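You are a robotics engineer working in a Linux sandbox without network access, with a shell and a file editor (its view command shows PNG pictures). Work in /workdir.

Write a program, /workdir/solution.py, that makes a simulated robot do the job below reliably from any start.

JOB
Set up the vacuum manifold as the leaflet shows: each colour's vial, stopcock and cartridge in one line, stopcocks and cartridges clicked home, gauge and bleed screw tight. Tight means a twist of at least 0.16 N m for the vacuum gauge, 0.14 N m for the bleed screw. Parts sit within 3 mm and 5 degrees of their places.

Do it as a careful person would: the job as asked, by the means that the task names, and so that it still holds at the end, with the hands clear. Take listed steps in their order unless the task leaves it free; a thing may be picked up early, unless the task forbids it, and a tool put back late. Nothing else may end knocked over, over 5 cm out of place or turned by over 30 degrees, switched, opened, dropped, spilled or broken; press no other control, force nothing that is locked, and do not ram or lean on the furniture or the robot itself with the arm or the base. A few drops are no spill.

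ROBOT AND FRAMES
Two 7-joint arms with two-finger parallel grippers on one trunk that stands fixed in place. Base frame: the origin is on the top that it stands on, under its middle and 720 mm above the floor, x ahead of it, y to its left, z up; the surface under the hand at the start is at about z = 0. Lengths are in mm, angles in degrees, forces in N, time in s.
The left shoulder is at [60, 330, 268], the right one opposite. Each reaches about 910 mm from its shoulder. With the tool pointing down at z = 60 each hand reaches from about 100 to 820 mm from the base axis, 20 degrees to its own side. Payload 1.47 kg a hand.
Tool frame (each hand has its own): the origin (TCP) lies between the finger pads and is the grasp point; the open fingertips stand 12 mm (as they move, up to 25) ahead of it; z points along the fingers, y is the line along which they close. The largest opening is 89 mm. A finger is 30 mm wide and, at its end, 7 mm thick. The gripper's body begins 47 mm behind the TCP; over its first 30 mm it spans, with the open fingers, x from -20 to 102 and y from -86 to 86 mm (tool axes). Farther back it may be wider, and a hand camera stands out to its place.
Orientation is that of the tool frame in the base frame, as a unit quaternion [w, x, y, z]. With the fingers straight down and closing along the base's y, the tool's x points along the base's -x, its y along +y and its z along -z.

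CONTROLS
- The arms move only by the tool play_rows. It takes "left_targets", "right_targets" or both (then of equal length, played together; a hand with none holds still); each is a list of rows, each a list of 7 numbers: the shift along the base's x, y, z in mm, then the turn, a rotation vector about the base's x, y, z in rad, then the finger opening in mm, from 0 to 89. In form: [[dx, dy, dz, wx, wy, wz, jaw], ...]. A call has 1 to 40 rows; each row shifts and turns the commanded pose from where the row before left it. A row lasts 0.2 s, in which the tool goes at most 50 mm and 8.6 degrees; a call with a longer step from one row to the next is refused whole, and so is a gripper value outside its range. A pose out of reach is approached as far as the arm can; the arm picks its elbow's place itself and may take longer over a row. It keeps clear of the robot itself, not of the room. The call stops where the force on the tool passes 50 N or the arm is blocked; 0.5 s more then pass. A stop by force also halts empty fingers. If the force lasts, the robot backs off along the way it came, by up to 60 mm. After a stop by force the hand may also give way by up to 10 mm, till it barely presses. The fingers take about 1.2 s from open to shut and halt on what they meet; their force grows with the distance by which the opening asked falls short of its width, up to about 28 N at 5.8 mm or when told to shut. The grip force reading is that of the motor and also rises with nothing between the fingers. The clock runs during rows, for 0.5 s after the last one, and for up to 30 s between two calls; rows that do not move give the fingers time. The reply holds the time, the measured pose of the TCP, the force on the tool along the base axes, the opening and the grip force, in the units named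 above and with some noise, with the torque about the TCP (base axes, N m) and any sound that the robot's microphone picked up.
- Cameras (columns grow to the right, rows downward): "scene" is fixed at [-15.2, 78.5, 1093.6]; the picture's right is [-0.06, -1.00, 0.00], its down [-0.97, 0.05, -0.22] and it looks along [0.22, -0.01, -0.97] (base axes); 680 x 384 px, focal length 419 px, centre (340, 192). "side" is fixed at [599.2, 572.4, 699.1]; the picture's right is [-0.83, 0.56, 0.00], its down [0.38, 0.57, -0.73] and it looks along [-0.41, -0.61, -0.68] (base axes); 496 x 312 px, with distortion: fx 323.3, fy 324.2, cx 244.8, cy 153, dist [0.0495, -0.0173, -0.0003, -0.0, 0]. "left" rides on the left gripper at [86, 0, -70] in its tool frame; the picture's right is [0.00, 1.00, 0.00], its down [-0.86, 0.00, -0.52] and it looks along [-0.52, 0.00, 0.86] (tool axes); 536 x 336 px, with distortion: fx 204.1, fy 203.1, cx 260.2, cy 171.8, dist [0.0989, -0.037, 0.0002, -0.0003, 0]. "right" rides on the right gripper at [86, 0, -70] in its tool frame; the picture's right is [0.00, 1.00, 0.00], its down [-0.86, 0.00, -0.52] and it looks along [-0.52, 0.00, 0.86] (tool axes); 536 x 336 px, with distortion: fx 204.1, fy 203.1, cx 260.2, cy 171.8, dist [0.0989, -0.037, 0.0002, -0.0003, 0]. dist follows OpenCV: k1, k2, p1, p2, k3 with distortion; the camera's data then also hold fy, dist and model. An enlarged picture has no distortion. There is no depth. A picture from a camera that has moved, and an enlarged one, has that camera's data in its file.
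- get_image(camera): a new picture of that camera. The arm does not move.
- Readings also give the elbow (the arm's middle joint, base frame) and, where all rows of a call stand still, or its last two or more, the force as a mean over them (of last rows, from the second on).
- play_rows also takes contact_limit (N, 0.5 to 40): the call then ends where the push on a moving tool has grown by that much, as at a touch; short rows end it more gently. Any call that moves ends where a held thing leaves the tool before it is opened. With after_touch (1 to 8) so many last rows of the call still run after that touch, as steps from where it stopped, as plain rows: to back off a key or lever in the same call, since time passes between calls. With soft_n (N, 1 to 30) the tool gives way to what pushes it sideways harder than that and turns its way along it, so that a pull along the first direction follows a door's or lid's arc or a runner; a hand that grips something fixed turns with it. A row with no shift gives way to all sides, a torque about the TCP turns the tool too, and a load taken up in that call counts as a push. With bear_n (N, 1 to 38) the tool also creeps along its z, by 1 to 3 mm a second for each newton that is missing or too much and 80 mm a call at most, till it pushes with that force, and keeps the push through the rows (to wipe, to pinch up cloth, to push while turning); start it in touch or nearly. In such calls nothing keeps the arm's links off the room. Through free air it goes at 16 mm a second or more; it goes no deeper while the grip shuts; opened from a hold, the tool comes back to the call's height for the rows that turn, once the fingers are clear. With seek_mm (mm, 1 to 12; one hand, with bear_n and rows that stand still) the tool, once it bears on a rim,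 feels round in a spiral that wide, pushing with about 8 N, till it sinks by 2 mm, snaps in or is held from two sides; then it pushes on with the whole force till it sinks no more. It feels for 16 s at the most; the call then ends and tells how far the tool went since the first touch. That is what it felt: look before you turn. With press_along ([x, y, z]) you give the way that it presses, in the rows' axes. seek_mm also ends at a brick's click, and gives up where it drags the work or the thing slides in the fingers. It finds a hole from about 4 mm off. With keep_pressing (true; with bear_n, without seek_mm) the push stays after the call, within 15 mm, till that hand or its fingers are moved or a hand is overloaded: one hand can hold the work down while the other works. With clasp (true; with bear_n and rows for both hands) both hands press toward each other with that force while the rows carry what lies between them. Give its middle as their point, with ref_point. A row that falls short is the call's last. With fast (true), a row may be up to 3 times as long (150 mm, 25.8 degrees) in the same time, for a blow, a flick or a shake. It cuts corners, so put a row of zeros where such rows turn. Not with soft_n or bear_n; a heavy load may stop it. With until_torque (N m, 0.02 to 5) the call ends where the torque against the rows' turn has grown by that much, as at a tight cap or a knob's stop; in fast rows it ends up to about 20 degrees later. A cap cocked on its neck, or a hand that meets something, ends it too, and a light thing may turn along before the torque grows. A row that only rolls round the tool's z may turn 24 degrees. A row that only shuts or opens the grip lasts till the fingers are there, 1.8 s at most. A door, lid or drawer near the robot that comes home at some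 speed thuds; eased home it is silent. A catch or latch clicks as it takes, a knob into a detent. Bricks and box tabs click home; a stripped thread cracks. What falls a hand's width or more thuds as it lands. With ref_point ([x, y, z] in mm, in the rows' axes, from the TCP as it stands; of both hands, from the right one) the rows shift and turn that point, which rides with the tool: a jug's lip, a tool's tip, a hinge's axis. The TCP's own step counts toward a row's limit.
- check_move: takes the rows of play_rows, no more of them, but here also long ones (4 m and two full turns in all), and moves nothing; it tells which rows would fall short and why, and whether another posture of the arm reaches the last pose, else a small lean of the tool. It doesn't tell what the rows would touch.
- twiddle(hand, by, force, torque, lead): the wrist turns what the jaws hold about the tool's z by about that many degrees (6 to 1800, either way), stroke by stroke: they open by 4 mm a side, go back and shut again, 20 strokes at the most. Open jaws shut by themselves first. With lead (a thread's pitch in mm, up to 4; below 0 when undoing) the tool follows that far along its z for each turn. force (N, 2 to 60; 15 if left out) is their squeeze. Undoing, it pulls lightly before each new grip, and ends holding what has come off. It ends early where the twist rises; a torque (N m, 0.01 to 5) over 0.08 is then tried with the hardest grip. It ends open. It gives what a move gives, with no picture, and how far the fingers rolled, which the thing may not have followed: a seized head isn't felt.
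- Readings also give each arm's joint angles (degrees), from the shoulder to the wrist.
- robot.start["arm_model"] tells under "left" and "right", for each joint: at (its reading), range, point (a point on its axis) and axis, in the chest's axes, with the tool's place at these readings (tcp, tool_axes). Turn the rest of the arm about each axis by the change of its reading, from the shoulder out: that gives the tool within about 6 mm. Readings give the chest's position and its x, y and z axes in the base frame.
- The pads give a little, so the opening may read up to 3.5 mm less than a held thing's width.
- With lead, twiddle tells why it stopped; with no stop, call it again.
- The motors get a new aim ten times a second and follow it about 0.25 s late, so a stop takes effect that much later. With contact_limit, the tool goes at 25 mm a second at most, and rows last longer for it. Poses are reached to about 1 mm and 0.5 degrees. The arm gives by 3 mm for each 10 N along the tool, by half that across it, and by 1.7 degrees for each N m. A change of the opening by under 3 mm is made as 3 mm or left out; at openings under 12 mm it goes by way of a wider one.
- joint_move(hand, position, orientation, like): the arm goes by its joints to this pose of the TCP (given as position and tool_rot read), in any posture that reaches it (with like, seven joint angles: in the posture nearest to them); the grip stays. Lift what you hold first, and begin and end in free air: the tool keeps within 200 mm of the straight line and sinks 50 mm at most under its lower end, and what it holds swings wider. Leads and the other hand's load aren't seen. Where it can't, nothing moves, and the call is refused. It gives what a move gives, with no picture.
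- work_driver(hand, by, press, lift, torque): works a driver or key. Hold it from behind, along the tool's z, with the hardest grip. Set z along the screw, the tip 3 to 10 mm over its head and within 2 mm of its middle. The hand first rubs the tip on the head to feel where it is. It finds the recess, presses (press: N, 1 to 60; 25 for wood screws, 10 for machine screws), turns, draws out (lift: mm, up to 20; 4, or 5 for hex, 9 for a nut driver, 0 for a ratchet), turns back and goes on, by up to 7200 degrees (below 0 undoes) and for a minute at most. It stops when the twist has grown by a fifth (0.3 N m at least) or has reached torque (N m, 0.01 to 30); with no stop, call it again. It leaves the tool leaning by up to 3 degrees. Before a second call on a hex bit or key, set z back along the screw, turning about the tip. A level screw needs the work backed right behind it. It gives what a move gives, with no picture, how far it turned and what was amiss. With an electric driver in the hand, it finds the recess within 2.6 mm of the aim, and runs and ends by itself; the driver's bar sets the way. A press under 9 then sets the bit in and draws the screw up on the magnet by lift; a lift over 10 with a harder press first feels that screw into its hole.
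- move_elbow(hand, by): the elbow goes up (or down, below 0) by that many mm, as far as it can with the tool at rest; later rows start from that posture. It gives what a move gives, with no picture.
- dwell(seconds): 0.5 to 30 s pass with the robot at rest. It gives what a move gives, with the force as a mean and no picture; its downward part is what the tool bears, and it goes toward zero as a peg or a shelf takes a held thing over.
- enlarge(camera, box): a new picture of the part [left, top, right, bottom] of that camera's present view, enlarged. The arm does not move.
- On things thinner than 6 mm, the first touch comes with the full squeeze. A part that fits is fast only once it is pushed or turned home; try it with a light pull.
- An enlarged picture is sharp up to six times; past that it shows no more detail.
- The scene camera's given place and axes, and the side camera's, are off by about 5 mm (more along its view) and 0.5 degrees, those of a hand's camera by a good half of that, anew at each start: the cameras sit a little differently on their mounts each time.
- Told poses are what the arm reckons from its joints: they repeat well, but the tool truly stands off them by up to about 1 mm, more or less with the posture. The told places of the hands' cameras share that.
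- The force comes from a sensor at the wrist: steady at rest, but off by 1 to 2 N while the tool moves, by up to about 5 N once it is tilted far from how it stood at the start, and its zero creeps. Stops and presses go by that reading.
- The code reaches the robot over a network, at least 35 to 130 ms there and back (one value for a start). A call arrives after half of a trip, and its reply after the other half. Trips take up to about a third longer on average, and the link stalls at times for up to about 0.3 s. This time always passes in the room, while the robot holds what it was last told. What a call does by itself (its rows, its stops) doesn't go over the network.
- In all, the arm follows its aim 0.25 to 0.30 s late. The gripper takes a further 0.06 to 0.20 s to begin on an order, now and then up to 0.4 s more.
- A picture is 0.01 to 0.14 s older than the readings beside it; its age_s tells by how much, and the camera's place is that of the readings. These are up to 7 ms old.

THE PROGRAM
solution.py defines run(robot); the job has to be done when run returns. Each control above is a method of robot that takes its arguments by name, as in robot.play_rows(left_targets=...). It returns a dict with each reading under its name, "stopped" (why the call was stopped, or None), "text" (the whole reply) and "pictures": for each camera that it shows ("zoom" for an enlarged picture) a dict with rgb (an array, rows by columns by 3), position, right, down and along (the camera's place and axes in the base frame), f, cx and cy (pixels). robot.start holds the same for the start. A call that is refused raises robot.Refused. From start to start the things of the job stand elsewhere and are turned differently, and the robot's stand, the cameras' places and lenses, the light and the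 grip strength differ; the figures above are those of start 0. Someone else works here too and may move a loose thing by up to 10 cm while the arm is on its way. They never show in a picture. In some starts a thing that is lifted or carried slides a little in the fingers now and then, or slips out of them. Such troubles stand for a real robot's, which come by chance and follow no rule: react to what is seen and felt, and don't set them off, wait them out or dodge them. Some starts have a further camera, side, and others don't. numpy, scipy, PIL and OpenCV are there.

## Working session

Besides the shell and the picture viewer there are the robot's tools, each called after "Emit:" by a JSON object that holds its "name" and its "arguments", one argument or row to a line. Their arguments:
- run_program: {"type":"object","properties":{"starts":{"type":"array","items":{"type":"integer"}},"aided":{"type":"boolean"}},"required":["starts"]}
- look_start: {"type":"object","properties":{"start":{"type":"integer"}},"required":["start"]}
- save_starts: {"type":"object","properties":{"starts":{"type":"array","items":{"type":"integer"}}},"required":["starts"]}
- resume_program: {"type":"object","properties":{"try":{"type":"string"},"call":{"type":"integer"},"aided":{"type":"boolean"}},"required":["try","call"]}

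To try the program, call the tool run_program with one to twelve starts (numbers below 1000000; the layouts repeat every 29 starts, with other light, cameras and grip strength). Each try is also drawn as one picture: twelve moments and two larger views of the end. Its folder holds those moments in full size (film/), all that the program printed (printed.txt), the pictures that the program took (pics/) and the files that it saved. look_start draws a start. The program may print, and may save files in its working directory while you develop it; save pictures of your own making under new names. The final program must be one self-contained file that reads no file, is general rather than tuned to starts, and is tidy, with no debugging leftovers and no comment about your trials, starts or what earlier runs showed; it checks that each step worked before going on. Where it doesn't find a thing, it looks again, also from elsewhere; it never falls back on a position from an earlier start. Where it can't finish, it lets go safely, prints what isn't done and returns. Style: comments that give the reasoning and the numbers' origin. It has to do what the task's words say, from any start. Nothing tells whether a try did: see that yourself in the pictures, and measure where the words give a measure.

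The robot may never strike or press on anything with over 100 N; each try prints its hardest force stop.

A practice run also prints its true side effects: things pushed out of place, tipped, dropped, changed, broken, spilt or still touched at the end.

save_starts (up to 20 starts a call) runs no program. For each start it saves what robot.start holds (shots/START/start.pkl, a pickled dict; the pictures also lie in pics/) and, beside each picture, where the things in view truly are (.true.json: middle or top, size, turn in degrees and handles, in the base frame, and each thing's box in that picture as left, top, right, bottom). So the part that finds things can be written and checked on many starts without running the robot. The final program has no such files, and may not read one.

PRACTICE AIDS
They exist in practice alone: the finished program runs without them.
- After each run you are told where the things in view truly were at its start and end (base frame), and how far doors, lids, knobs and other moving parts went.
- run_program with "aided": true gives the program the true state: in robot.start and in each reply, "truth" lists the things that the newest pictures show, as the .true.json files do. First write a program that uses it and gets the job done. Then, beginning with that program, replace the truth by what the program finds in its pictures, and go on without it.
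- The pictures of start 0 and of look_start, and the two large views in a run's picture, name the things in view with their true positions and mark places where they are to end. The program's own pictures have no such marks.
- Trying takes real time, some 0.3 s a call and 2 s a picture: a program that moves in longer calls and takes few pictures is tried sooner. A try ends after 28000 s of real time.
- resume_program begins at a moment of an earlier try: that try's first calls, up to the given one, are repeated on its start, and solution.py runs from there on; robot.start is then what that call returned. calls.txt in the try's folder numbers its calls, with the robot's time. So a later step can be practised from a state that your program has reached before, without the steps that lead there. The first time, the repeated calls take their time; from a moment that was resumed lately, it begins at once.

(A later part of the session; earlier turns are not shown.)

Emit:
{"name": "run_program", "arguments": {
  "starts": [192,193,196,197,199,180,186,194,198,202,220,195],
  "aided": true
}}

```text
start 192: the program ran to its end; ended at 1412 s after 797 calls; force stops 0; side effects: none; picture: runs/033_start192/film.png
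truly, at the start (base frame, mm): manifold lid middle [284.0, 417.0, 19.0], turned 165.0 degrees; red collection vial middle [372.0, 539.0, 42.0], turned -92.0 degrees; yellow collection vial middle [280.0, 542.0, 42.0], turned -92.0 degrees; green collection vial middle [418.0, 537.0, 42.0], turned -92.0 degrees; blue collection vial middle [326.0, 541.0, 42.0], turned -92.0 degrees; vacuum gauge middle [475.0, -64.0, 19.0], turned 123.0 degrees; bleed screw middle [169.0, -54.0, 15.0], turned -55.0 degrees; red stopcock middle [212.0, -233.0, 6.0], turned 64.0 degrees; yellow stopcock middle [232.0, 173.0, 6.0], turned -51.0 degrees; green stopcock middle [399.0, 106.0, 6.0], turned 51.0 degrees; blue stopcock middle [429.0, 337.0, 6.0], turned -79.0 degrees; red cartridge middle [169.0, 189.0, 9.0], turned 75.0 degrees; yellow cartridge middle [170.0, 88.0, 9.0], turned 32.0 degrees; green cartridge middle [142.0, -136.0, 9.0], turned 145.0 degrees; blue cartridge middle [419.0, -184.0, 9.0], turned 0.0 degrees; vial holder middle [349.0, 540.0, 13.0], turned -92.0 degrees
truly, at the end (base frame, mm): manifold lid middle [330.0, 210.0, 105.0], turned -90.0 degrees; red collection vial middle [324.0, 273.0, 45.0], turned -126.0 degrees; yellow collection vial middle [324.0, 232.0, 45.0], turned -77.0 degrees; green collection vial middle [324.0, 189.0, 45.0], turned -122.0 degrees; blue collection vial middle [324.0, 148.0, 45.0], turned 115.0 degrees; vacuum gauge middle [324.0, 316.0, 122.0], turned 171.0 degrees; bleed screw middle [324.0, 104.0, 118.0], turned 144.0 degrees; red stopcock middle [321.0, 273.0, 118.0], turned -92.0 degrees; yellow stopcock middle [321.0, 231.0, 118.0], turned -91.0 degrees; green stopcock middle [321.0, 189.0, 118.0], turned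 -91.0 degrees; blue stopcock middle [321.0, 147.0, 118.0], turned -91.0 degrees; red cartridge middle [324.0, 273.0, 162.0], turned -21.0 degrees; yellow cartridge middle [324.0, 232.0, 162.0], turned -148.0 degrees; green cartridge middle [324.0, 189.0, 162.0], turned 91.0 degrees; blue cartridge middle [324.0, 147.0, 162.0], turned 96.0 degrees; pump head middle [320.0, -550.0, 62.0], turned -90.0 degrees
the fingers didn't get the red stopcock right
The manifold is set up.

start 193: the program ran to its end; ended at 1578 s after 864 calls; force stops 0; side effects: none; picture: runs/033_start193/film.png
truly, at the start (base frame, mm): manifold lid middle [444.0, 104.0, 19.0], turned 95.0 degrees; red collection vial middle [262.0, 144.0, 42.0], turned -110.0 degrees; yellow collection vial middle [176.0, 175.0, 42.0], turned -110.0 degrees; green collection vial middle [305.0, 128.0, 42.0], turned -110.0 degrees; blue collection vial middle [219.0, 159.0, 42.0], turned -110.0 degrees; vacuum gauge middle [183.0, -9.0, 19.0], turned -46.0 degrees; bleed screw middle [459.0, -69.0, 15.0], turned -100.0 degrees; red stopcock middle [486.0, -214.0, 6.0], turned -152.0 degrees; yellow stopcock middle [180.0, -234.0, 6.0], turned 157.0 degrees; green stopcock middle [198.0, -78.0, 6.0], turned -39.0 degrees; blue stopcock middle [474.0, -447.0, 5.0], turned 118.0 degrees; red cartridge middle [147.0, -87.0, 9.0], turned 26.0 degrees; yellow cartridge middle [520.0, -320.0, 9.0], turned -53.0 degrees; green cartridge middle [475.0, -147.0, 9.0], turned -77.0 degrees; blue cartridge middle [423.0, -154.0, 9.0], turned -99.0 degrees; manifold tank middle [330.0, -40.0, 46.0], turned -90.0 degrees
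truly, at the end (base frame, mm): manifold lid middle [330.0, -40.0, 105.0], turned -90.0 degrees; red collection vial middle [325.0, 23.0, 45.0], turned 86.0 degrees; yellow collection vial middle [324.0, -19.0, 45.0], turned -111.0 degrees; green collection vial middle [325.0, -61.0, 45.0], turned -106.0 degrees; blue collection vial middle [324.0, -103.0, 45.0], turned -93.0 degrees; vacuum gauge middle [324.0, 66.0, 122.0], turned -63.0 degrees; bleed screw middle [324.0, -146.0, 118.0], turned -57.0 degrees; red stopcock middle [321.0, 23.0, 118.0], turned -93.0 degrees; yellow stopcock middle [321.0, -19.0, 118.0], turned -88.0 degrees; green stopcock middle [321.0, -61.0, 118.0], turned -89.0 degrees; blue stopcock middle [321.0, -103.0, 118.0], turned -89.0 degrees; red cartridge middle [324.0, 23.0, 162.0], turned -89.0 degrees; yellow cartridge middle [324.0, -20.0, 162.0], turned 92.0 degrees; green cartridge middle [324.0, -62.0, 162.0], turned 91.0 degrees; blue cartridge middle [324.0, -103.0, 162.0], turned -90.0 degrees; pump head middle [320.0, -800.0, 62.0], turned -90.0 degrees
the fingers didn't get the yellow stopcock right
the other hand can't get at the green stopcock
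the other hand didn't get the green stopcock right
the green stopcock didn't go in
The manifold is set up.

start 196: the program ran to its end; ended at 1490 s after 817 calls; force stops 0; side effects: none; picture: runs/033_start196/film.png
truly, at the start (base frame, mm): manifold lid middle [368.0, 300.0, 19.0], turned 177.0 degrees; red collection vial middle [250.0, 468.0, 42.0], turned -54.0 degrees; yellow collection vial middle [176.0, 413.0, 42.0], turned -54.0 degrees; green collection vial middle [287.0, 495.0, 42.0], turned -54.0 degrees; blue collection vial middle [213.0, 441.0, 42.0], turned -54.0 degrees; vacuum gauge middle [286.0, -281.0, 19.0], turned 152.0 degrees; bleed screw middle [356.0, -309.0, 15.0], turned 4.0 degrees; red stopcock middle [442.0, 108.0, 6.0], turned 94.0 degrees; yellow stopcock middle [379.0, 227.0, 6.0], turned -11.0 degrees; green stopcock middle [123.0, -156.0, 6.0], turned -77.0 degrees; blue stopcock middle [163.0, 60.0, 6.0], turned -101.0 degrees; red cartridge middle [182.0, 125.0, 9.0], turned -117.0 degrees; yellow cartridge middle [244.0, 99.0, 9.0], turned -178.0 degrees; green cartridge middle [444.0, -44.0, 9.0], turned 142.0 degrees; blue cartridge middle [446.0, 50.0, 9.0], turned -146.0 degrees; leaflet middle [609.0, 110.0, 133.0], turned -90.0 degrees
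truly, at the end (base frame, mm): manifold lid middle [330.0, 110.0, 105.0], turned -90.0 degrees; red collection vial middle [324.0, 173.0, 45.0], turned -61.0 degrees; yellow collection vial middle [324.0, 132.0, 45.0], turned -36.0 degrees; green collection vial middle [324.0, 89.0, 45.0], turned 82.0 degrees; blue collection vial middle [324.0, 47.0, 45.0], turned -71.0 degrees; vacuum gauge middle [324.0, 216.0, 122.0], turned 155.0 degrees; bleed screw middle [324.0, 4.0, 118.0], turned 55.0 degrees; red stopcock middle [321.0, 173.0, 118.0], turned -84.0 degrees; yellow stopcock middle [321.0, 131.0, 118.0], turned -89.0 degrees; green stopcock middle [321.0, 89.0, 118.0], turned -87.0 degrees; blue stopcock middle [321.0, 47.0, 118.0], turned -89.0 degrees; red cartridge middle [324.0, 173.0, 162.0], turned -84.0 degrees; yellow cartridge middle [324.0, 130.0, 162.0], turned 49.0 degrees; green cartridge middle [324.0, 89.0, 162.0], turned 171.0 degrees; blue cartridge middle [324.0, 47.0, 162.0], turned -110.0 degrees; pump head middle [320.0, -650.0, 62.0], turned -90.0 degrees
the right arm was stopped on its way: stopped (right hand): the held thing left the tool; the commanded pose is now the measured one
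The manifold is set up.

start 197: the program ran to its end; ended at 1566 s after 846 calls; force stops 0; side effects: none; picture: runs/033_start197/film.png
truly, at the start (base frame, mm): manifold lid middle [319.0, 227.0, 19.0], turned 3.0 degrees; red collection vial middle [293.0, 363.0, 42.0], turned -108.0 degrees; yellow collection vial middle [205.0, 391.0, 42.0], turned -108.0 degrees; green collection vial middle [336.0, 349.0, 42.0], turned -108.0 degrees; blue collection vial middle [249.0, 377.0, 42.0], turned -108.0 degrees; vacuum gauge middle [180.0, -341.0, 19.0], turned 45.0 degrees; bleed screw middle [393.0, -248.0, 15.0], turned 60.0 degrees; red stopcock middle [318.0, -147.0, 6.0], turned 137.0 degrees; yellow stopcock middle [4.0, -145.0, 6.0], turned 45.0 degrees; green stopcock middle [376.0, 42.0, 6.0], turned 115.0 degrees; blue stopcock middle [166.0, -205.0, 13.0], turned 169.0 degrees; red cartridge middle [456.0, -373.0, 9.0], turned 12.0 degrees; yellow cartridge middle [352.0, -98.0, 9.0], turned -127.0 degrees; green cartridge middle [86.0, -92.0, 9.0], turned -84.0 degrees; blue cartridge middle [291.0, -404.0, 9.0], turned -93.0 degrees; leaflet middle [559.0, 10.0, 133.0], turned -90.0 degrees
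truly, at the end (base frame, mm): manifold lid middle [280.0, 10.0, 105.0], turned -90.0 degrees; red collection vial middle [275.0, 73.0, 45.0], turned -143.0 degrees; yellow collection vial middle [274.0, 31.0, 45.0], turned 108.0 degrees; green collection vial middle [274.0, -11.0, 45.0], turned 150.0 degrees; blue collection vial middle [275.0, -53.0, 45.0], turned -70.0 degrees; vacuum gauge middle [274.0, 116.0, 122.0], turned 141.0 degrees; bleed screw middle [274.0, -96.0, 118.0], turned -19.0 degrees; red stopcock middle [271.0, 73.0, 118.0], turned -90.0 degrees; yellow stopcock middle [271.0, 31.0, 118.0], turned -90.0 degrees; green stopcock middle [271.0, -12.0, 118.0], turned -89.0 degrees; blue stopcock middle [271.0, -53.0, 118.0], turned -92.0 degrees; red cartridge middle [274.0, 73.0, 162.0], turned 154.0 degrees; yellow cartridge middle [274.0, 30.0, 162.0], turned -102.0 degrees; green cartridge middle [274.0, -11.0, 162.0], turned -70.0 degrees; blue cartridge middle [274.0, -54.0, 162.0], turned 89.0 degrees; pump head middle [270.0, -750.0, 62.0], turned -90.0 degrees
The manifold is set up.

start 199: the program ran to its end; ended at 1445 s after 816 calls; force stops 0; side effects: none; picture: runs/033_start199/film.png
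truly, at the start (base frame, mm): manifold lid middle [317.0, 107.0, 19.0], turned -3.0 degrees; red collection vial middle [421.0, 265.0, 42.0], turned -64.0 degrees; yellow collection vial middle [339.0, 224.0, 42.0], turned -64.0 degrees; green collection vial middle [462.0, 286.0, 42.0], turned -64.0 degrees; blue collection vial middle [380.0, 245.0, 42.0], turned -64.0 degrees; vacuum gauge middle [166.0, -179.0, 19.0], turned 63.0 degrees; bleed screw middle [230.0, -198.0, 15.0], turned 178.0 degrees; red stopcock middle [392.0, -44.0, 6.0], turned -24.0 degrees; yellow stopcock middle [440.0, -153.0, 6.0], turned 14.0 degrees; green stopcock middle [193.0, -94.0, 6.0], turned -132.0 degrees; blue stopcock middle [168.0, -422.0, 6.0], turned -88.0 degrees; red cartridge middle [248.0, -123.0, 9.0], turned -43.0 degrees; yellow cartridge middle [463.0, -375.0, 9.0], turned -113.0 degrees; green cartridge middle [220.0, 6.0, 9.0], turned 48.0 degrees; blue cartridge middle [404.0, -137.0, 9.0], turned -154.0 degrees; manifold tank middle [330.0, -90.0, 46.0], turned -90.0 degrees
truly, at the end (base frame, mm): manifold lid middle [330.0, -91.0, 105.0], turned -90.0 degrees; red collection vial middle [325.0, -27.0, 45.0], turned 132.0 degrees; yellow collection vial middle [324.0, -69.0, 45.0], turned -139.0 degrees; green collection vial middle [324.0, -111.0, 45.0], turned -154.0 degrees; blue collection vial middle [325.0, -153.0, 45.0], turned 161.0 degrees; vacuum gauge middle [324.0, 15.0, 122.0], turned 112.0 degrees; bleed screw middle [324.0, -197.0, 118.0], turned 95.0 degrees; red stopcock middle [321.0, -28.0, 118.0], turned -91.0 degrees; yellow stopcock middle [321.0, -69.0, 118.0], turned -93.0 degrees; green stopcock middle [321.0, -112.0,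 118.0], turned -89.0 degrees; blue stopcock middle [321.0, -154.0, 118.0], turned -92.0 degrees; red cartridge middle [324.0, -28.0, 162.0], turned -114.0 degrees; yellow cartridge middle [324.0, -70.0, 162.0], turned -80.0 degrees; green cartridge middle [324.0, -112.0, 162.0], turned -120.0 degrees; blue cartridge middle [324.0, -154.0, 162.0], turned 41.0 degrees; pump head middle [320.0, -850.0, 62.0], turned -90.0 degrees
The manifold is set up.

start 180: the program ran to its end; ended at 1370 s after 929 calls; force stops 0; side effects: sp cock red on the floor; picture: runs/033_start180/film.png
truly, at the start (base frame, mm): manifold lid middle [171.0, 72.0, 19.0], turned -72.0 degrees; red collection vial middle [349.0, 310.0, 42.0], turned -86.0 degrees; yellow collection vial middle [257.0, 304.0, 42.0], turned -86.0 degrees; green collection vial middle [395.0, 313.0, 42.0], turned -86.0 degrees; blue collection vial middle [303.0, 307.0, 42.0], turned -86.0 degrees; vacuum gauge middle [117.0, -113.0, 19.0], turned 126.0 degrees; bleed screw middle [499.0, -332.0, 15.0], turned 68.0 degrees; red stopcock middle [183.0, -171.0, 6.0], turned -66.0 degrees; yellow stopcock middle [291.0, -439.0, 6.0], turned -48.0 degrees; green stopcock middle [489.0, -222.0, 5.0], turned -47.0 degrees; blue stopcock middle [167.0, -258.0, 6.0], turned 81.0 degrees; red cartridge middle [425.0, -1.0, 9.0], turned 170.0 degrees; yellow cartridge middle [239.0, -94.0, 9.0], turned -175.0 degrees; green cartridge middle [438.0, -95.0, 9.0], turned 60.0 degrees; blue cartridge middle [234.0, -140.0, 9.0], turned -19.0 degrees; fittings holder middle [320.0, -295.0, 8.0], turned -90.0 degrees
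truly, at the end (base frame, mm): manifold lid middle [330.0, -40.0, 105.0], turned -90.0 degrees; red collection vial middle [324.0, 23.0, 45.0], turned -63.0 degrees; yellow collection vial middle [324.0, -19.0, 45.0], turned -49.0 degrees; green collection vial middle [324.0, -61.0, 45.0], turned -3.0 degrees; blue collection vial middle [324.0, -103.0, 45.0], turned -124.0 degrees; vacuum gauge middle [324.0, 66.0, 122.0], turned -173.0 degrees; bleed screw middle [324.0, -146.0, 118.0], turned 81.0 degrees; yellow stopcock middle [321.0, -20.0, 118.0], turned -89.0 degrees; green stopcock middle [321.0, -62.0, 118.0], turned -89.0 degrees; blue stopcock middle [321.0, -103.0, 118.0], turned -92.0 degrees; red cartridge middle [425.0, -1.0, 9.0], turned 170.0 degrees; yellow cartridge middle [239.0, -94.0, 9.0], turned -175.0 degrees; green cartridge middle [438.0, -95.0, 9.0], turned 60.0 degrees; blue cartridge middle [234.0, -140.0, 9.0], turned -19.0 degrees; pump head middle [320.0, -800.0, 62.0], turned -90.0 degrees; scrap tray middle [300.0, -1020.0, 11.0], turned -93.0 degrees
the right arm was stopped on its way: stopped (right hand): the held thing left the tool; the commanded pose is now the measured one
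the right arm was stopped on its way: stopped (right hand): the held thing left the tool; the commanded pose is now the measured one
the red stopcock can't be found
the red stopcock can't be found
dev stop

start 186: the program ran to its end; ended at 1480 s after 836 calls; force stops 0; side effects: none; picture: runs/033_start186/film.png
truly, at the start (base frame, mm): manifold lid middle [263.0, 131.0, 19.0], turned 3.0 degrees; red collection vial middle [355.0, 280.0, 42.0], turned -55.0 degrees; yellow collection vial middle [279.0, 228.0, 42.0], turned -55.0 degrees; green collection vial middle [393.0, 306.0, 42.0], turned -55.0 degrees; blue collection vial middle [317.0, 254.0, 42.0], turned -55.0 degrees; vacuum gauge middle [270.0, -527.0, 19.0], turned 167.0 degrees; bleed screw middle [375.0, -88.0, 15.0], turned -137.0 degrees; red stopcock middle [135.0, -169.0, 5.0], turned -165.0 degrees; yellow stopcock middle [348.0, -190.0, 6.0], turned -24.0 degrees; green stopcock middle [344.0, -522.0, 6.0], turned 54.0 degrees; blue stopcock middle [92.0, -411.0, 5.0], turned -57.0 degrees; red cartridge middle [392.0, -39.0, 9.0], turned 171.0 degrees; yellow cartridge middle [186.0, -23.0, 9.0], turned -101.0 degrees; green cartridge middle [185.0, -195.0, 9.0], turned -113.0 degrees; blue cartridge middle [426.0, -306.0, 9.0], turned 96.0 degrees; leaflet middle [559.0, -90.0, 133.0], turned -90.0 degrees
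truly, at the end (base frame, mm): manifold lid middle [280.0, -91.0, 105.0], turned -90.0 degrees; red collection vial middle [274.0, -27.0, 45.0], turned 65.0 degrees; yellow collection vial middle [275.0, -69.0, 45.0], turned -72.0 degrees; green collection vial middle [275.0, -111.0, 45.0], turned 137.0 degrees; blue collection vial middle [274.0, -153.0, 45.0], turned -72.0 degrees; vacuum gauge middle [274.0, 15.0, 122.0], turned -51.0 degrees; bleed screw middle [274.0, -197.0, 118.0], turned 79.0 degrees; red stopcock middle [271.0, -28.0, 118.0], turned -90.0 degrees; yellow stopcock middle [271.0, -70.0, 118.0], turned -88.0 degrees; green stopcock middle [271.0, -111.0, 118.0], turned -92.0 degrees; blue stopcock middle [271.0, -153.0, 118.0], turned -91.0 degrees; red cartridge middle [274.0, -28.0, 162.0], turned -2.0 degrees; yellow cartridge middle [274.0, -70.0, 162.0], turned 92.0 degrees; green cartridge middle [274.0, -112.0, 162.0], turned -70.0 degrees; blue cartridge middle [274.0, -154.0, 162.0], turned -112.0 degrees; pump head middle [270.0, -850.0, 62.0], turned -90.0 degrees
the fingers didn't get the bleed screw right
The manifold is set up.

start 194: the program ran to its end; ended at 1656 s after 865 calls; force stops 0; side effects: none; picture: runs/033_start194/film.png
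truly, at the start (base frame, mm): manifold lid middle [260.0, 202.0, 19.0], turned -175.0 degrees; red collection vial middle [392.0, 346.0, 42.0], turned -109.0 degrees; yellow collection vial middle [305.0, 375.0, 42.0], turned -109.0 degrees; green collection vial middle [435.0, 331.0, 42.0], turned -109.0 degrees; blue collection vial middle [348.0, 361.0, 42.0], turned -109.0 degrees; vacuum gauge middle [445.0, -112.0, 19.0], turned 114.0 degrees; bleed screw middle [134.0, -244.0, 15.0], turned 175.0 degrees; red stopcock middle [132.0, -153.0, 5.0], turned -48.0 degrees; yellow stopcock middle [464.0, 200.0, 6.0], turned -150.0 degrees; green stopcock middle [116.0, 26.0, 5.0], turned -58.0 degrees; blue stopcock middle [234.0, -425.0, 5.0], turned 43.0 degrees; red cartridge middle [502.0, -300.0, 9.0], turned -95.0 degrees; yellow cartridge middle [249.0, -339.0, 9.0], turned 178.0 degrees; green cartridge middle [430.0, -315.0, 9.0], turned -28.0 degrees; blue cartridge middle [236.0, -5.0, 9.0], turned 106.0 degrees; leaflet middle [600.0, 8.0, 133.0], turned -91.0 degrees
truly, at the end (base frame, mm): manifold lid middle [329.0, 11.0, 105.0], turned -91.0 degrees; red collection vial middle [323.0, 74.0, 45.0], turned 168.0 degrees; yellow collection vial middle [323.0, 32.0, 45.0], turned 61.0 degrees; green collection vial middle [322.0, -10.0, 45.0], turned 163.0 degrees; blue collection vial middle [322.0, -52.0, 45.0], turned 68.0 degrees; vacuum gauge middle [324.0, 117.0, 122.0], turned -81.0 degrees; bleed screw middle [321.0, -95.0, 118.0], turned 44.0 degrees; red stopcock middle [321.0, 74.0, 118.0], turned -94.0 degrees; yellow stopcock middle [320.0, 32.0, 118.0], turned -93.0 degrees; green stopcock middle [320.0, -10.0, 118.0], turned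 -92.0 degrees; blue stopcock middle [319.0, -52.0, 118.0], turned -94.0 degrees; red cartridge middle [324.0, 74.0, 162.0], turned 73.0 degrees; yellow cartridge middle [323.0, 32.0, 162.0], turned 39.0 degrees; green cartridge middle [323.0, -10.0, 162.0], turned -105.0 degrees; blue cartridge middle [322.0, -52.0, 162.0], turned -102.0 degrees; pump head middle [320.0, -750.0, 62.0], turned -90.0 degrees
the right arm can't reach all the way
the right arm can't reach all the way
The manifold is set up.

start 198: the program ran to its end; ended at 1528 s after 793 calls; force stops 0; side effects: none; picture: runs/033_start198/film.png
truly, at the start (base frame, mm): manifold lid middle [256.0, 520.0, 19.0], turned -179.0 degrees; red collection vial middle [270.0, 376.0, 42.0], turned -107.0 degrees; yellow collection vial middle [182.0, 402.0, 42.0], turned -107.0 degrees; green collection vial middle [314.0, 362.0, 42.0], turned -107.0 degrees; blue collection vial middle [226.0, 389.0, 42.0], turned -107.0 degrees; vacuum gauge middle [163.0, 137.0, 19.0], turned -122.0 degrees; bleed screw middle [167.0, -106.0, 15.0], turned -80.0 degrees; red stopcock middle [469.0, -202.0, 5.0], turned -161.0 degrees; yellow stopcock middle [451.0, 32.0, 6.0], turned 83.0 degrees; green stopcock middle [431.0, -114.0, 6.0], turned 25.0 degrees; blue stopcock middle [205.0, -213.0, 6.0], turned -130.0 degrees; red cartridge middle [427.0, 161.0, 9.0], turned -128.0 degrees; yellow cartridge middle [546.0, -137.0, 9.0], turned 109.0 degrees; green cartridge middle [242.0, 44.0, 9.0], turned -144.0 degrees; blue cartridge middle [321.0, -346.0, 9.0], turned -66.0 degrees; leaflet middle [592.0, 159.0, 133.0], turned -93.0 degrees
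truly, at the end (base frame, mm): manifold lid middle [330.0, 111.0, 105.0], turned -90.0 degrees; red collection vial middle [325.0, 173.0, 45.0], turned -21.0 degrees; yellow collection vial middle [324.0, 131.0, 45.0], turned -93.0 degrees; green collection vial middle [323.0, 89.0, 45.0], turned 38.0 degrees; blue collection vial middle [323.0, 47.0, 45.0], turned -119.0 degrees; vacuum gauge middle [324.0, 217.0, 122.0], turned 81.0 degrees; bleed screw middle [324.0, 5.0, 118.0], turned -129.0 degrees; red stopcock middle [321.0, 174.0, 118.0], turned -91.0 degrees; yellow stopcock middle [321.0, 132.0, 118.0], turned -92.0 degrees; green stopcock middle [321.0, 90.0, 118.0], turned -92.0 degrees; blue stopcock middle [321.0, 48.0, 118.0], turned -92.0 degrees; red cartridge middle [325.0, 174.0, 162.0], turned -1.0 degrees; yellow cartridge middle [324.0, 132.0, 162.0], turned 1.0 degrees; green cartridge middle [324.0, 90.0, 162.0], turned -90.0 degrees; blue cartridge middle [324.0, 47.0, 162.0], turned 39.0 degrees; pump head middle [320.0, -650.0, 62.0], turned -90.0 degrees
The manifold is set up.

start 202: the program ran to its end; ended at 1582 s after 837 calls; force stops 0; side effects: none; picture: runs/033_start202/film.png
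truly, at the start (base frame, mm): manifold lid middle [327.0, 330.0, 19.0], turned 3.0 degrees; red collection vial middle [265.0, 457.0, 42.0], turned -84.0 degrees; yellow collection vial middle [173.0, 448.0, 42.0], turned -84.0 degrees; green collection vial middle [311.0, 461.0, 42.0], turned -84.0 degrees; blue collection vial middle [219.0, 452.0, 42.0], turned -84.0 degrees; vacuum gauge middle [167.0, -219.0, 19.0], turned -81.0 degrees; bleed screw middle [527.0, -119.0, 15.0], turned 15.0 degrees; red stopcock middle [259.0, -284.0, 6.0], turned 169.0 degrees; yellow stopcock middle [436.0, -205.0, 6.0], turned -77.0 degrees; green stopcock middle [389.0, -93.0, 23.0], turned 0.0 degrees; blue stopcock middle [425.0, -70.0, 5.0], turned 8.0 degrees; red cartridge middle [380.0, -299.0, 9.0], turned -168.0 degrees; yellow cartridge middle [421.0, 30.0, 9.0], turned -136.0 degrees; green cartridge middle [215.0, 52.0, 9.0], turned 142.0 degrees; blue cartridge middle [121.0, -18.0, 9.0], turned -67.0 degrees; fittings holder middle [320.0, -145.0, 8.0], turned -90.0 degrees
truly, at the end (base frame, mm): manifold lid middle [330.0, 110.0, 105.0], turned -90.0 degrees; red collection vial middle [325.0, 173.0, 45.0], turned -71.0 degrees; yellow collection vial middle [324.0, 131.0, 45.0], turned 177.0 degrees; green collection vial middle [324.0, 90.0, 45.0], turned 166.0 degrees; blue collection vial middle [323.0, 47.0, 45.0], turned -138.0 degrees; vacuum gauge middle [324.0, 216.0, 122.0], turned 97.0 degrees; bleed screw middle [324.0, 4.0, 118.0], turned 97.0 degrees; red stopcock middle [321.0, 173.0, 118.0], turned -91.0 degrees; yellow stopcock middle [321.0, 131.0, 118.0], turned -92.0 degrees; green stopcock middle [321.0, 89.0, 118.0], turned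 -92.0 degrees; blue stopcock middle [321.0, 47.0, 118.0], turned -91.0 degrees; red cartridge middle [324.0, 173.0, 162.0], turned 19.0 degrees; yellow cartridge middle [324.0, 132.0, 162.0], turned -72.0 degrees; green cartridge middle [324.0, 89.0, 162.0], turned -90.0 degrees; blue cartridge middle [324.0, 47.0, 162.0], turned -87.0 degrees; pump head middle [320.0, -650.0, 62.0], turned -90.0 degrees
the vacuum gauge isn't where it was
the right hand was stopped: stopped in row 4 (right hand): the held thing left the tool; the commanded pose is now the measured one
The manifold is set up.

start 220: the program ran to its end; ended at 1529 s after 912 calls; force stops 0; side effects: none; picture: runs/033_start220/film.png
truly, at the start (base frame, mm): manifold lid middle [226.0, 438.0, 19.0], turned 2.0 degrees; red collection vial middle [359.0, 536.0, 42.0], turned -93.0 degrees; yellow collection vial middle [267.0, 541.0, 42.0], turned -93.0 degrees; green collection vial middle [405.0, 534.0, 42.0], turned -93.0 degrees; blue collection vial middle [313.0, 538.0, 42.0], turned -93.0 degrees; vacuum gauge middle [144.0, -41.0, 19.0], turned 121.0 degrees; bleed screw middle [279.0, -105.0, 23.0], turned -26.0 degrees; red stopcock middle [411.0, 115.0, 6.0], turned -42.0 degrees; yellow stopcock middle [445.0, 309.0, 6.0], turned -34.0 degrees; green stopcock middle [260.0, 111.0, 6.0], turned -120.0 degrees; blue stopcock middle [452.0, 172.0, 6.0], turned 155.0 degrees; red cartridge middle [353.0, 58.0, 9.0], turned 174.0 degrees; yellow cartridge middle [144.0, 81.0, 9.0], turned 83.0 degrees; green cartridge middle [511.0, -89.0, 9.0], turned -74.0 degrees; blue cartridge middle [143.0, -161.0, 9.0], turned 70.0 degrees; vial holder middle [336.0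, 537.0, 13.0], turned -93.0 degrees
truly, at the end (base frame, mm): manifold lid middle [330.0, 211.0, 105.0], turned -90.0 degrees; red collection vial middle [324.0, 273.0, 45.0], turned 78.0 degrees; yellow collection vial middle [324.0, 231.0, 45.0], turned -136.0 degrees; green collection vial middle [324.0, 189.0, 45.0], turned 63.0 degrees; blue collection vial middle [324.0, 148.0, 45.0], turned 6.0 degrees; vacuum gauge middle [324.0, 317.0, 122.0], turned -160.0 degrees; bleed screw middle [324.0, 105.0, 118.0], turned -97.0 degrees; red stopcock middle [321.0, 274.0, 118.0], turned -92.0 degrees; yellow stopcock middle [321.0, 232.0, 118.0], turned -90.0 degrees; green stopcock middle [321.0, 190.0, 118.0], turned -90.0 degrees; blue stopcock middle [321.0, 148.0, 118.0], turned -92.0 degrees; red cartridge middle [324.0, 274.0, 162.0], turned 102.0 degrees; yellow cartridge middle [324.0, 232.0, 162.0], turned -84.0 degrees; green cartridge middle [324.0, 189.0, 162.0], turned -91.0 degrees; blue cartridge middle [322.0, 148.0, 162.0], turned -9.0 degrees; pump head middle [320.0, -550.0, 62.0], turned -90.0 degrees
the red stopcock didn't go in
the red stopcock didn't go in
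the other hand can't get at the red stopcock
the other hand can't get at the red cartridge
the right arm was stopped on its way: stopped (right hand): the held thing left the tool; the commanded pose is now the measured one
The manifold is set up.

start 195: the program ran to its end; ended at 1418 s after 778 calls; force stops 0; side effects: none; picture: runs/033_start195/film.png
truly, at the start (base frame, mm): manifold lid middle [297.0, 118.0, 19.0], turned -6.0 degrees; red collection vial middle [332.0, 253.0, 42.0], turned -78.0 degrees; yellow collection vial middle [242.0, 234.0, 42.0], turned -78.0 degrees; green collection vial middle [377.0, 263.0, 42.0], turned -78.0 degrees; blue collection vial middle [287.0, 244.0, 42.0], turned -78.0 degrees; vacuum gauge middle [327.0, -480.0, 19.0], turned -47.0 degrees; bleed screw middle [402.0, -246.0, 15.0], turned -137.0 degrees; red stopcock middle [431.0, -138.0, 5.0], turned 165.0 degrees; yellow stopcock middle [240.0, -182.0, 6.0], turned 68.0 degrees; green stopcock middle [158.0, -303.0, 6.0], turned 12.0 degrees; blue stopcock middle [448.0, -123.0, 6.0], turned 58.0 degrees; red cartridge middle [87.0, -186.0, 9.0], turned 7.0 degrees; yellow cartridge middle [198.0, -95.0, 9.0], turned -80.0 degrees; green cartridge middle [439.0, -34.0, 9.0], turned -9.0 degrees; blue cartridge middle [465.0, -192.0, 9.0], turned 104.0 degrees; vial holder middle [310.0, 249.0, 13.0], turned -78.0 degrees
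truly, at the end (base frame, mm): manifold lid middle [331.0, -90.0, 105.0], turned -90.0 degrees; red collection vial middle [325.0, -28.0, 45.0], turned 3.0 degrees; yellow collection vial middle [325.0, -69.0, 45.0], turned -131.0 degrees; green collection vial middle [324.0, -111.0, 45.0], turned -167.0 degrees; blue collection vial middle [324.0, -154.0, 45.0], turned 29.0 degrees; vacuum gauge middle [324.0, 16.0, 122.0], turned -66.0 degrees; bleed screw middle [325.0, -196.0, 118.0], turned 120.0 degrees; red stopcock middle [322.0, -27.0, 118.0], turned -90.0 degrees; yellow stopcock middle [322.0, -69.0, 118.0], turned -92.0 degrees; green stopcock middle [322.0, -111.0, 118.0], turned -90.0 degrees; blue stopcock middle [322.0, -153.0, 118.0], turned -89.0 degrees; red cartridge middle [324.0, -27.0, 162.0], turned -90.0 degrees; yellow cartridge middle [324.0, -69.0, 162.0], turned 90.0 degrees; green cartridge middle [325.0, -111.0, 162.0], turned 81.0 degrees; blue cartridge middle [325.0, -154.0, 162.0], turned -76.0 degrees; pump head middle [320.0, -850.0, 62.0], turned -90.0 degrees
The manifold is set up.
```

```bash
cd /workdir && cp -r dev/src dev/src_033 && cat dev/lg.sh && grep -n -E "SETBACK|DROPPED|SLID|PASS|PICK|SET |NOWAY|REFUSED" runs/033_start180/log.txt | cut -c1-220 | tail -50
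```

```text
#!/bin/bash
# lg.sh run pattern before after [nth]
f=/workdir/runs/$1/log.txt; n=$(grep -n -- "$2" $f | sed -n "${5:-1}p" | cut -d: -f1)
sed -n "$((n-$3)),$((n+$4))p" $f | sed 's/; the commanded pose is now the measured one//' | cut -c1-${W:-230}
65:PICK yellow vial right set in cost 0.65 tool [[259.1, 302.7, 88.0] z[-0.084, 0.063, -0.995] x[0.8, -0.6, -0.1]] w 16.6 30.6 grip [[7.1, 0.0, 82.7] z[-0.105, -0.0, -0.995] x[0.86, -0.5, -0.09]] pic #52 err [0.8, -0.4, 
79:SET yellow vial right [[326.8, -19.6, 90.9] z[-0.1, 0.004, -0.995] x[0.99, -0.0, -0.1]] cost 0.0
120:PICK blue vial right set in cost 0.3 tool [[303.6, 306.9, 88.1] z[-0.0, 0.0, -1.0] x[-0.79, -0.62, -0.0]] w 16.6 30.6 grip [[-0.0, 0.0, 83.1] z[0.0, 0.0, -1.0] x[-0.71, -0.71, -0.0]] pic #86 err [0.6, -0.1, -0.0] til
132:SET blue vial right [[324.2, -103.4, 90.6] z[-0.002, -0.006, -1.0] x[-1.0, 0.0, 0.0]] cost 0.0
172:PICK green vial left set in cost 0.1 tool [[395.7, 313.6, 88.1] z[0.0, 0.0, -1.0] x[-0.17, 0.99, 0.0]] w 16.6 30.6 grip [[0.0, 0.0, 83.1] z[-0.0, -0.0, -1.0] x[-0.71, 0.71, 0.0]] pic #118 err [0.7, 0.6, -0.0] tilt 0/
183:SET green vial left [[323.6, -61.8, 91.2] z[-0.004, 0.002, -1.0] x[-1.0, 0.0, 0.0]] cost 0.0
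220:PICK red vial left set in cost 0.1 tool [[349.7, 310.6, 88.1] z[0.0, 0.0, -1.0] x[-0.91, 0.41, -0.0]] w 16.6 30.6 grip [[-0.0, -0.0, 83.1] z[0.0, -0.0, -1.0] x[-0.87, 0.5, -0.0]] pic #152 err [0.7, 0.6, 0.0] tilt 0/0
231:SET red vial left [[325.0, 22.5, 90.0] z[-0.001, -0.004, -1.0] x[-1.0, 0.0, 0.0]] cost 0.0
261:PICK manifold lid left set in cost 0.02 tool [[201.2, 80.6, 46.0] z[-0.0, -0.0, -1.0] x[0.31, -0.95, -0.0]] w 10.0 24.0 grip [[0.0, 31.0, 46.0] z[-0.0, -0.0, -1.0] x[1.0, -0.0, -0.0]] pic #185 err [0.7, -1.2, -0.0] t
272:SET manifold lid left [[362.0, -40.6, 132.2] z[0.003, -0.0, -1.0] x[-0.0, -1.0, 0.0]] cost 0.0
307:PICK bleed screw right set in cost 0.13 tool [[498.6, -332.5, 43.5] z[0.0, -0.0, -1.0] x[-0.09, -1.0, -0.0]] w 23.6 37.6 grip [[-0.0, -0.0, 43.5] z[0.0, 0.0, -1.0] x[-0.0, -1.0, -0.0]] pic #216 err [-0.4, -0.5, 0.2] 
319:SET bleed screw right [[325.0, -145.9, 146.0] z[0.006, 0.0, -1.0] x[0.0, -1.0, -0.0]] cost 0.0
378:PICK vacuum gauge left set in cost 0.25 tool [[116.9, -113.8, 47.5] z[0.0, -0.0, -1.0] x[0.79, 0.62, 0.0]] w 39.79 53.79 grip [[-0.0, 0.0, 47.5] z[0.0, -0.0, -1.0] x[0.87, 0.5, 0.0]] pic #267 err [-0.1, -0.8, -0.8] t
392:SET vacuum gauge left [[324.0, 63.8, 150.1] z[-0.005, -0.002, -1.0] x[0.0, 1.0, -0.0]] cost 0.0
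442:PICK yellow stopcock right lay aside cost 8.39 tool [[292.8, -438.4, 29.3] z[-0.155, -0.138, -0.978] x[-0.73, -0.65, 0.21]] w 18.1 32.1 grip [[-16.4, -2.6, 19.8] z[0.978, 0.0, 0.208] x[-0.07, 0.94, 0.33]] pic #316 er
459:SETBACK the right arm was stopped on its way: stopped (right hand): the held thing left the tool; the commanded pose is now the measured one
461:DROPPED yellow stopcock [[386.6, -350.2, 141.2] z[0.026, -0.205, -0.978] x[0.13, -0.97, 0.21]]
472:PICK yellow stopcock left pass cost 5.23 tool [[385.6, -329.0, 44.1] z[-0.02, -0.103, -0.995] x[0.19, 0.98, -0.1]] w 18.1 32.1 grip [[0.0, 2.6, 21.8] z[-0.995, -0.0, 0.105] x[0.04, -0.94, 0.34]] pic #336 err [0.5, -1
488:PASS yellow stopcock left [[332.5, 229.3, 176.9] z[0.0, -0.743, -0.669] x[0.0, 0.67, -0.74]] cost 0.77 grip [[0.0, 0.0, 43.5] z[0.0, 0.0, -1.0] x[1.0, -0.0, 0.0]]
510:SET yellow stopcock right [[323.7, -19.6, 147.0] z[-0.005, -0.0, -1.0] x[-1.0, -0.0, 0.0]] cost 0.0
551:PICK blue stopcock right pass cost 10.08 tool [[157.3, -251.2, 29.7] z[-0.028, -0.154, -0.988] x[-0.98, 0.18, -0.0]] w 15.55 22.55 grip [[4.2, 1.3, 23.2] z[-1.0, -0.0, 0.0] x[0.0, -0.87, 0.48]] pic #394 err [-0.8, 0.
567:REFUSED right [97.0, -36.0, -29.0, 151.0, 162.0, -72.0, 91.0] [84.0, -21.0, -14.0, 150.0, 81.0, -18.0, 104.0] [337.65, 41.41, 275.7] [0.48, 0.65, -0.59] other [67.0, -10.0, -1.0, 100.0, -0.0, 91.0, -24.0]
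569:REFUSED right [91.0, -29.0, -22.0, 151.0, 121.0, -45.0, 98.0] [84.0, -21.0, -14.0, 150.0, 81.0, -18.0, 104.0] [337.65, 41.41, 275.7] [0.48, 0.65, -0.59] other [67.0, -10.0, -1.0, 100.0, -0.0, 91.0, -24.0]
571:REFUSED right [89.0, -21.0, -18.0, 149.0, 83.0, -19.0, 102.0] [72.0, -6.0, 1.0, 149.0, 0.0, 37.0, 118.0] [166.27, 21.25, 91.48] [-0.0, -0.0, -1.0] other [67.0, -10.0, -1.0, 100.0, -0.0, 91.0, -24.0]
572:REFUSED right [89.0, -21.0, -18.0, 149.0, 83.0, -19.0, 102.0] [81.0, -14.0, -8.0, 149.0, 41.0, 9.0, 110.0] [224.92, 118.72, 211.9] [0.06, 0.62, -0.78] other [67.0, -10.0, -1.0, 100.0, -0.0, 91.0, -24.0]
591:PICK blue stopcock left pass cost 2.25 tool [[170.5, 19.6, 26.7] z[-0.0, -0.0, -1.0] x[0.69, -0.72, 0.0]] w 18.1 32.1 grip [[0.0, 2.6, 20.2] z[-1.0, 0.0, 0.0] x[0.0, -0.94, 0.34]] pic #429 err [0.6, -0.2, -0.4] tilt 
603:PASS blue stopcock left [[329.7, 224.9, 174.6] z[-0.0, -0.706, -0.708] x[-0.0, 0.71, -0.71]] cost 0.77 grip [[0.0, 0.0, 43.5] z[0.0, 0.0, -1.0] x[1.0, -0.0, 0.0]]
625:SET blue stopcock right [[323.3, -104.4, 147.1] z[0.001, 0.0, -1.0] x[-1.0, -0.0, -0.0]] cost 0.05
669:PICK red stopcock right pass cost 6.3 tool [[195.9, -170.5, 29.6] z[-0.063, 0.143, -0.988] x[-0.92, -0.4, -0.0]] w 15.55 22.55 grip [[-1.4, -1.3, 23.2] z[1.0, 0.0, 0.0] x[-0.0, 0.87, 0.48]] pic #483 err [-0.8, -0.2, 
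672:REFUSED right [7.0, -33.0, 16.0, 157.0, -75.0, 4.0, -44.0] [-6.0, -23.0, 31.0, 151.0, -154.0, -53.0, -18.0] [198.66, -180.35, 153.85] [-0.06, 0.14, -0.99] other [58.0, -11.0, 7.0, 100.0, 1.0, 90.0, -70.0]
674:REFUSED right [0.0, -28.0, 24.0, 154.0, -115.0, -24.0, -31.0] [-6.0, -23.0, 31.0, 151.0, -154.0, -53.0, -18.0] [198.66, -180.35, 153.85] [-0.06, 0.14, -0.99] other [58.0, -11.0, 7.0, 100.0, 1.0, 90.0, -70.0]
686:PASS red stopcock right [[327.6, 173.4, 177.9] z[0.0, 0.708, -0.707] x[0.0, 0.71, 0.71]] cost 2.08 grip [[0.0, 0.0, 45.5] z[0.0, 0.0, -1.0] x[1.0, -0.0, 0.0]]
688:REFUSED right [-9.0, -12.0, 38.0, 155.0, -152.0, -37.0, -17.0] [-6.0, -22.0, 33.0, 151.0, -153.0, -51.0, -16.0] [195.0, -171.61, 145.49] [-0.06, 0.14, -0.99] other [58.0, -11.0, 7.0, 100.0, 1.0, 90.0, -70.0]
690:REFUSED right [-1.0, -20.0, 30.0, 151.0, -155.0, -50.0, -13.0] [21.0, -6.0, 24.0, 139.0, -39.0, -16.0, -56.0] [395.84, 125.86, 312.45] [0.5, 0.7, -0.51] other [58.0, -11.0, 7.0, 100.0, 1.0, 90.0, -70.0]
692:REFUSED right [13.0, -13.0, 24.0, 145.0, -97.0, -32.0, -34.0] [21.0, -6.0, 24.0, 139.0, -39.0, -16.0, -56.0] [395.84, 125.86, 312.45] [0.5, 0.7, -0.51] other [58.0, -11.0, 7.0, 100.0, 1.0, 90.0, -70.0]
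696:SETBACK the right arm was stopped on its way: stopped (right hand): the held thing left the tool; the commanded pose is now the measured one
698:DROPPED red stopcock [[386.5, 138.1, 202.0] z[0.141, 0.643, -0.752] x[-0.18, 0.76, 0.62]]
768:SETBACK the red stopcock can't be found
777:PICK green stopcock right lay aside cost 8.1 tool [[483.3, -226.5, 26.7] z[-0.0, 0.0, -1.0] x[-0.74, -0.67, -0.0]] w 18.1 32.1 grip [[-21.0, -2.6, 20.2] z[1.0, 0.0, 0.0] x[-0.0, 0.94, 0.34]] pic #664 err [-0.5, 0.0, 
807:PICK green stopcock left pass cost 2.25 tool [[148.6, 41.4, 26.7] z[0.0, 0.0, -1.0] x[-0.69, 0.72, 0.0]] w 18.1 32.1 grip [[0.0, 2.6, 20.2] z[-1.0, 0.0, 0.0] x[0.0, -0.94, 0.34]] pic #689 err [1.5, -0.7, -0.4] tilt 9
820:PASS green stopcock left [[330.0, 225.5, 174.8] z[0.0, -0.707, -0.707] x[0.01, 0.71, -0.71]] cost 0.76 grip [[0.0, 0.0, 43.5] z[0.0, 0.0, -1.0] x[1.0, -0.0, 0.0]]
842:SET green stopcock right [[323.5, -62.1, 146.6] z[-0.001, -0.0, -1.0] x[-1.0, -0.0, 0.0]] cost 0.0
936:SETBACK the red stopcock can't be found
```

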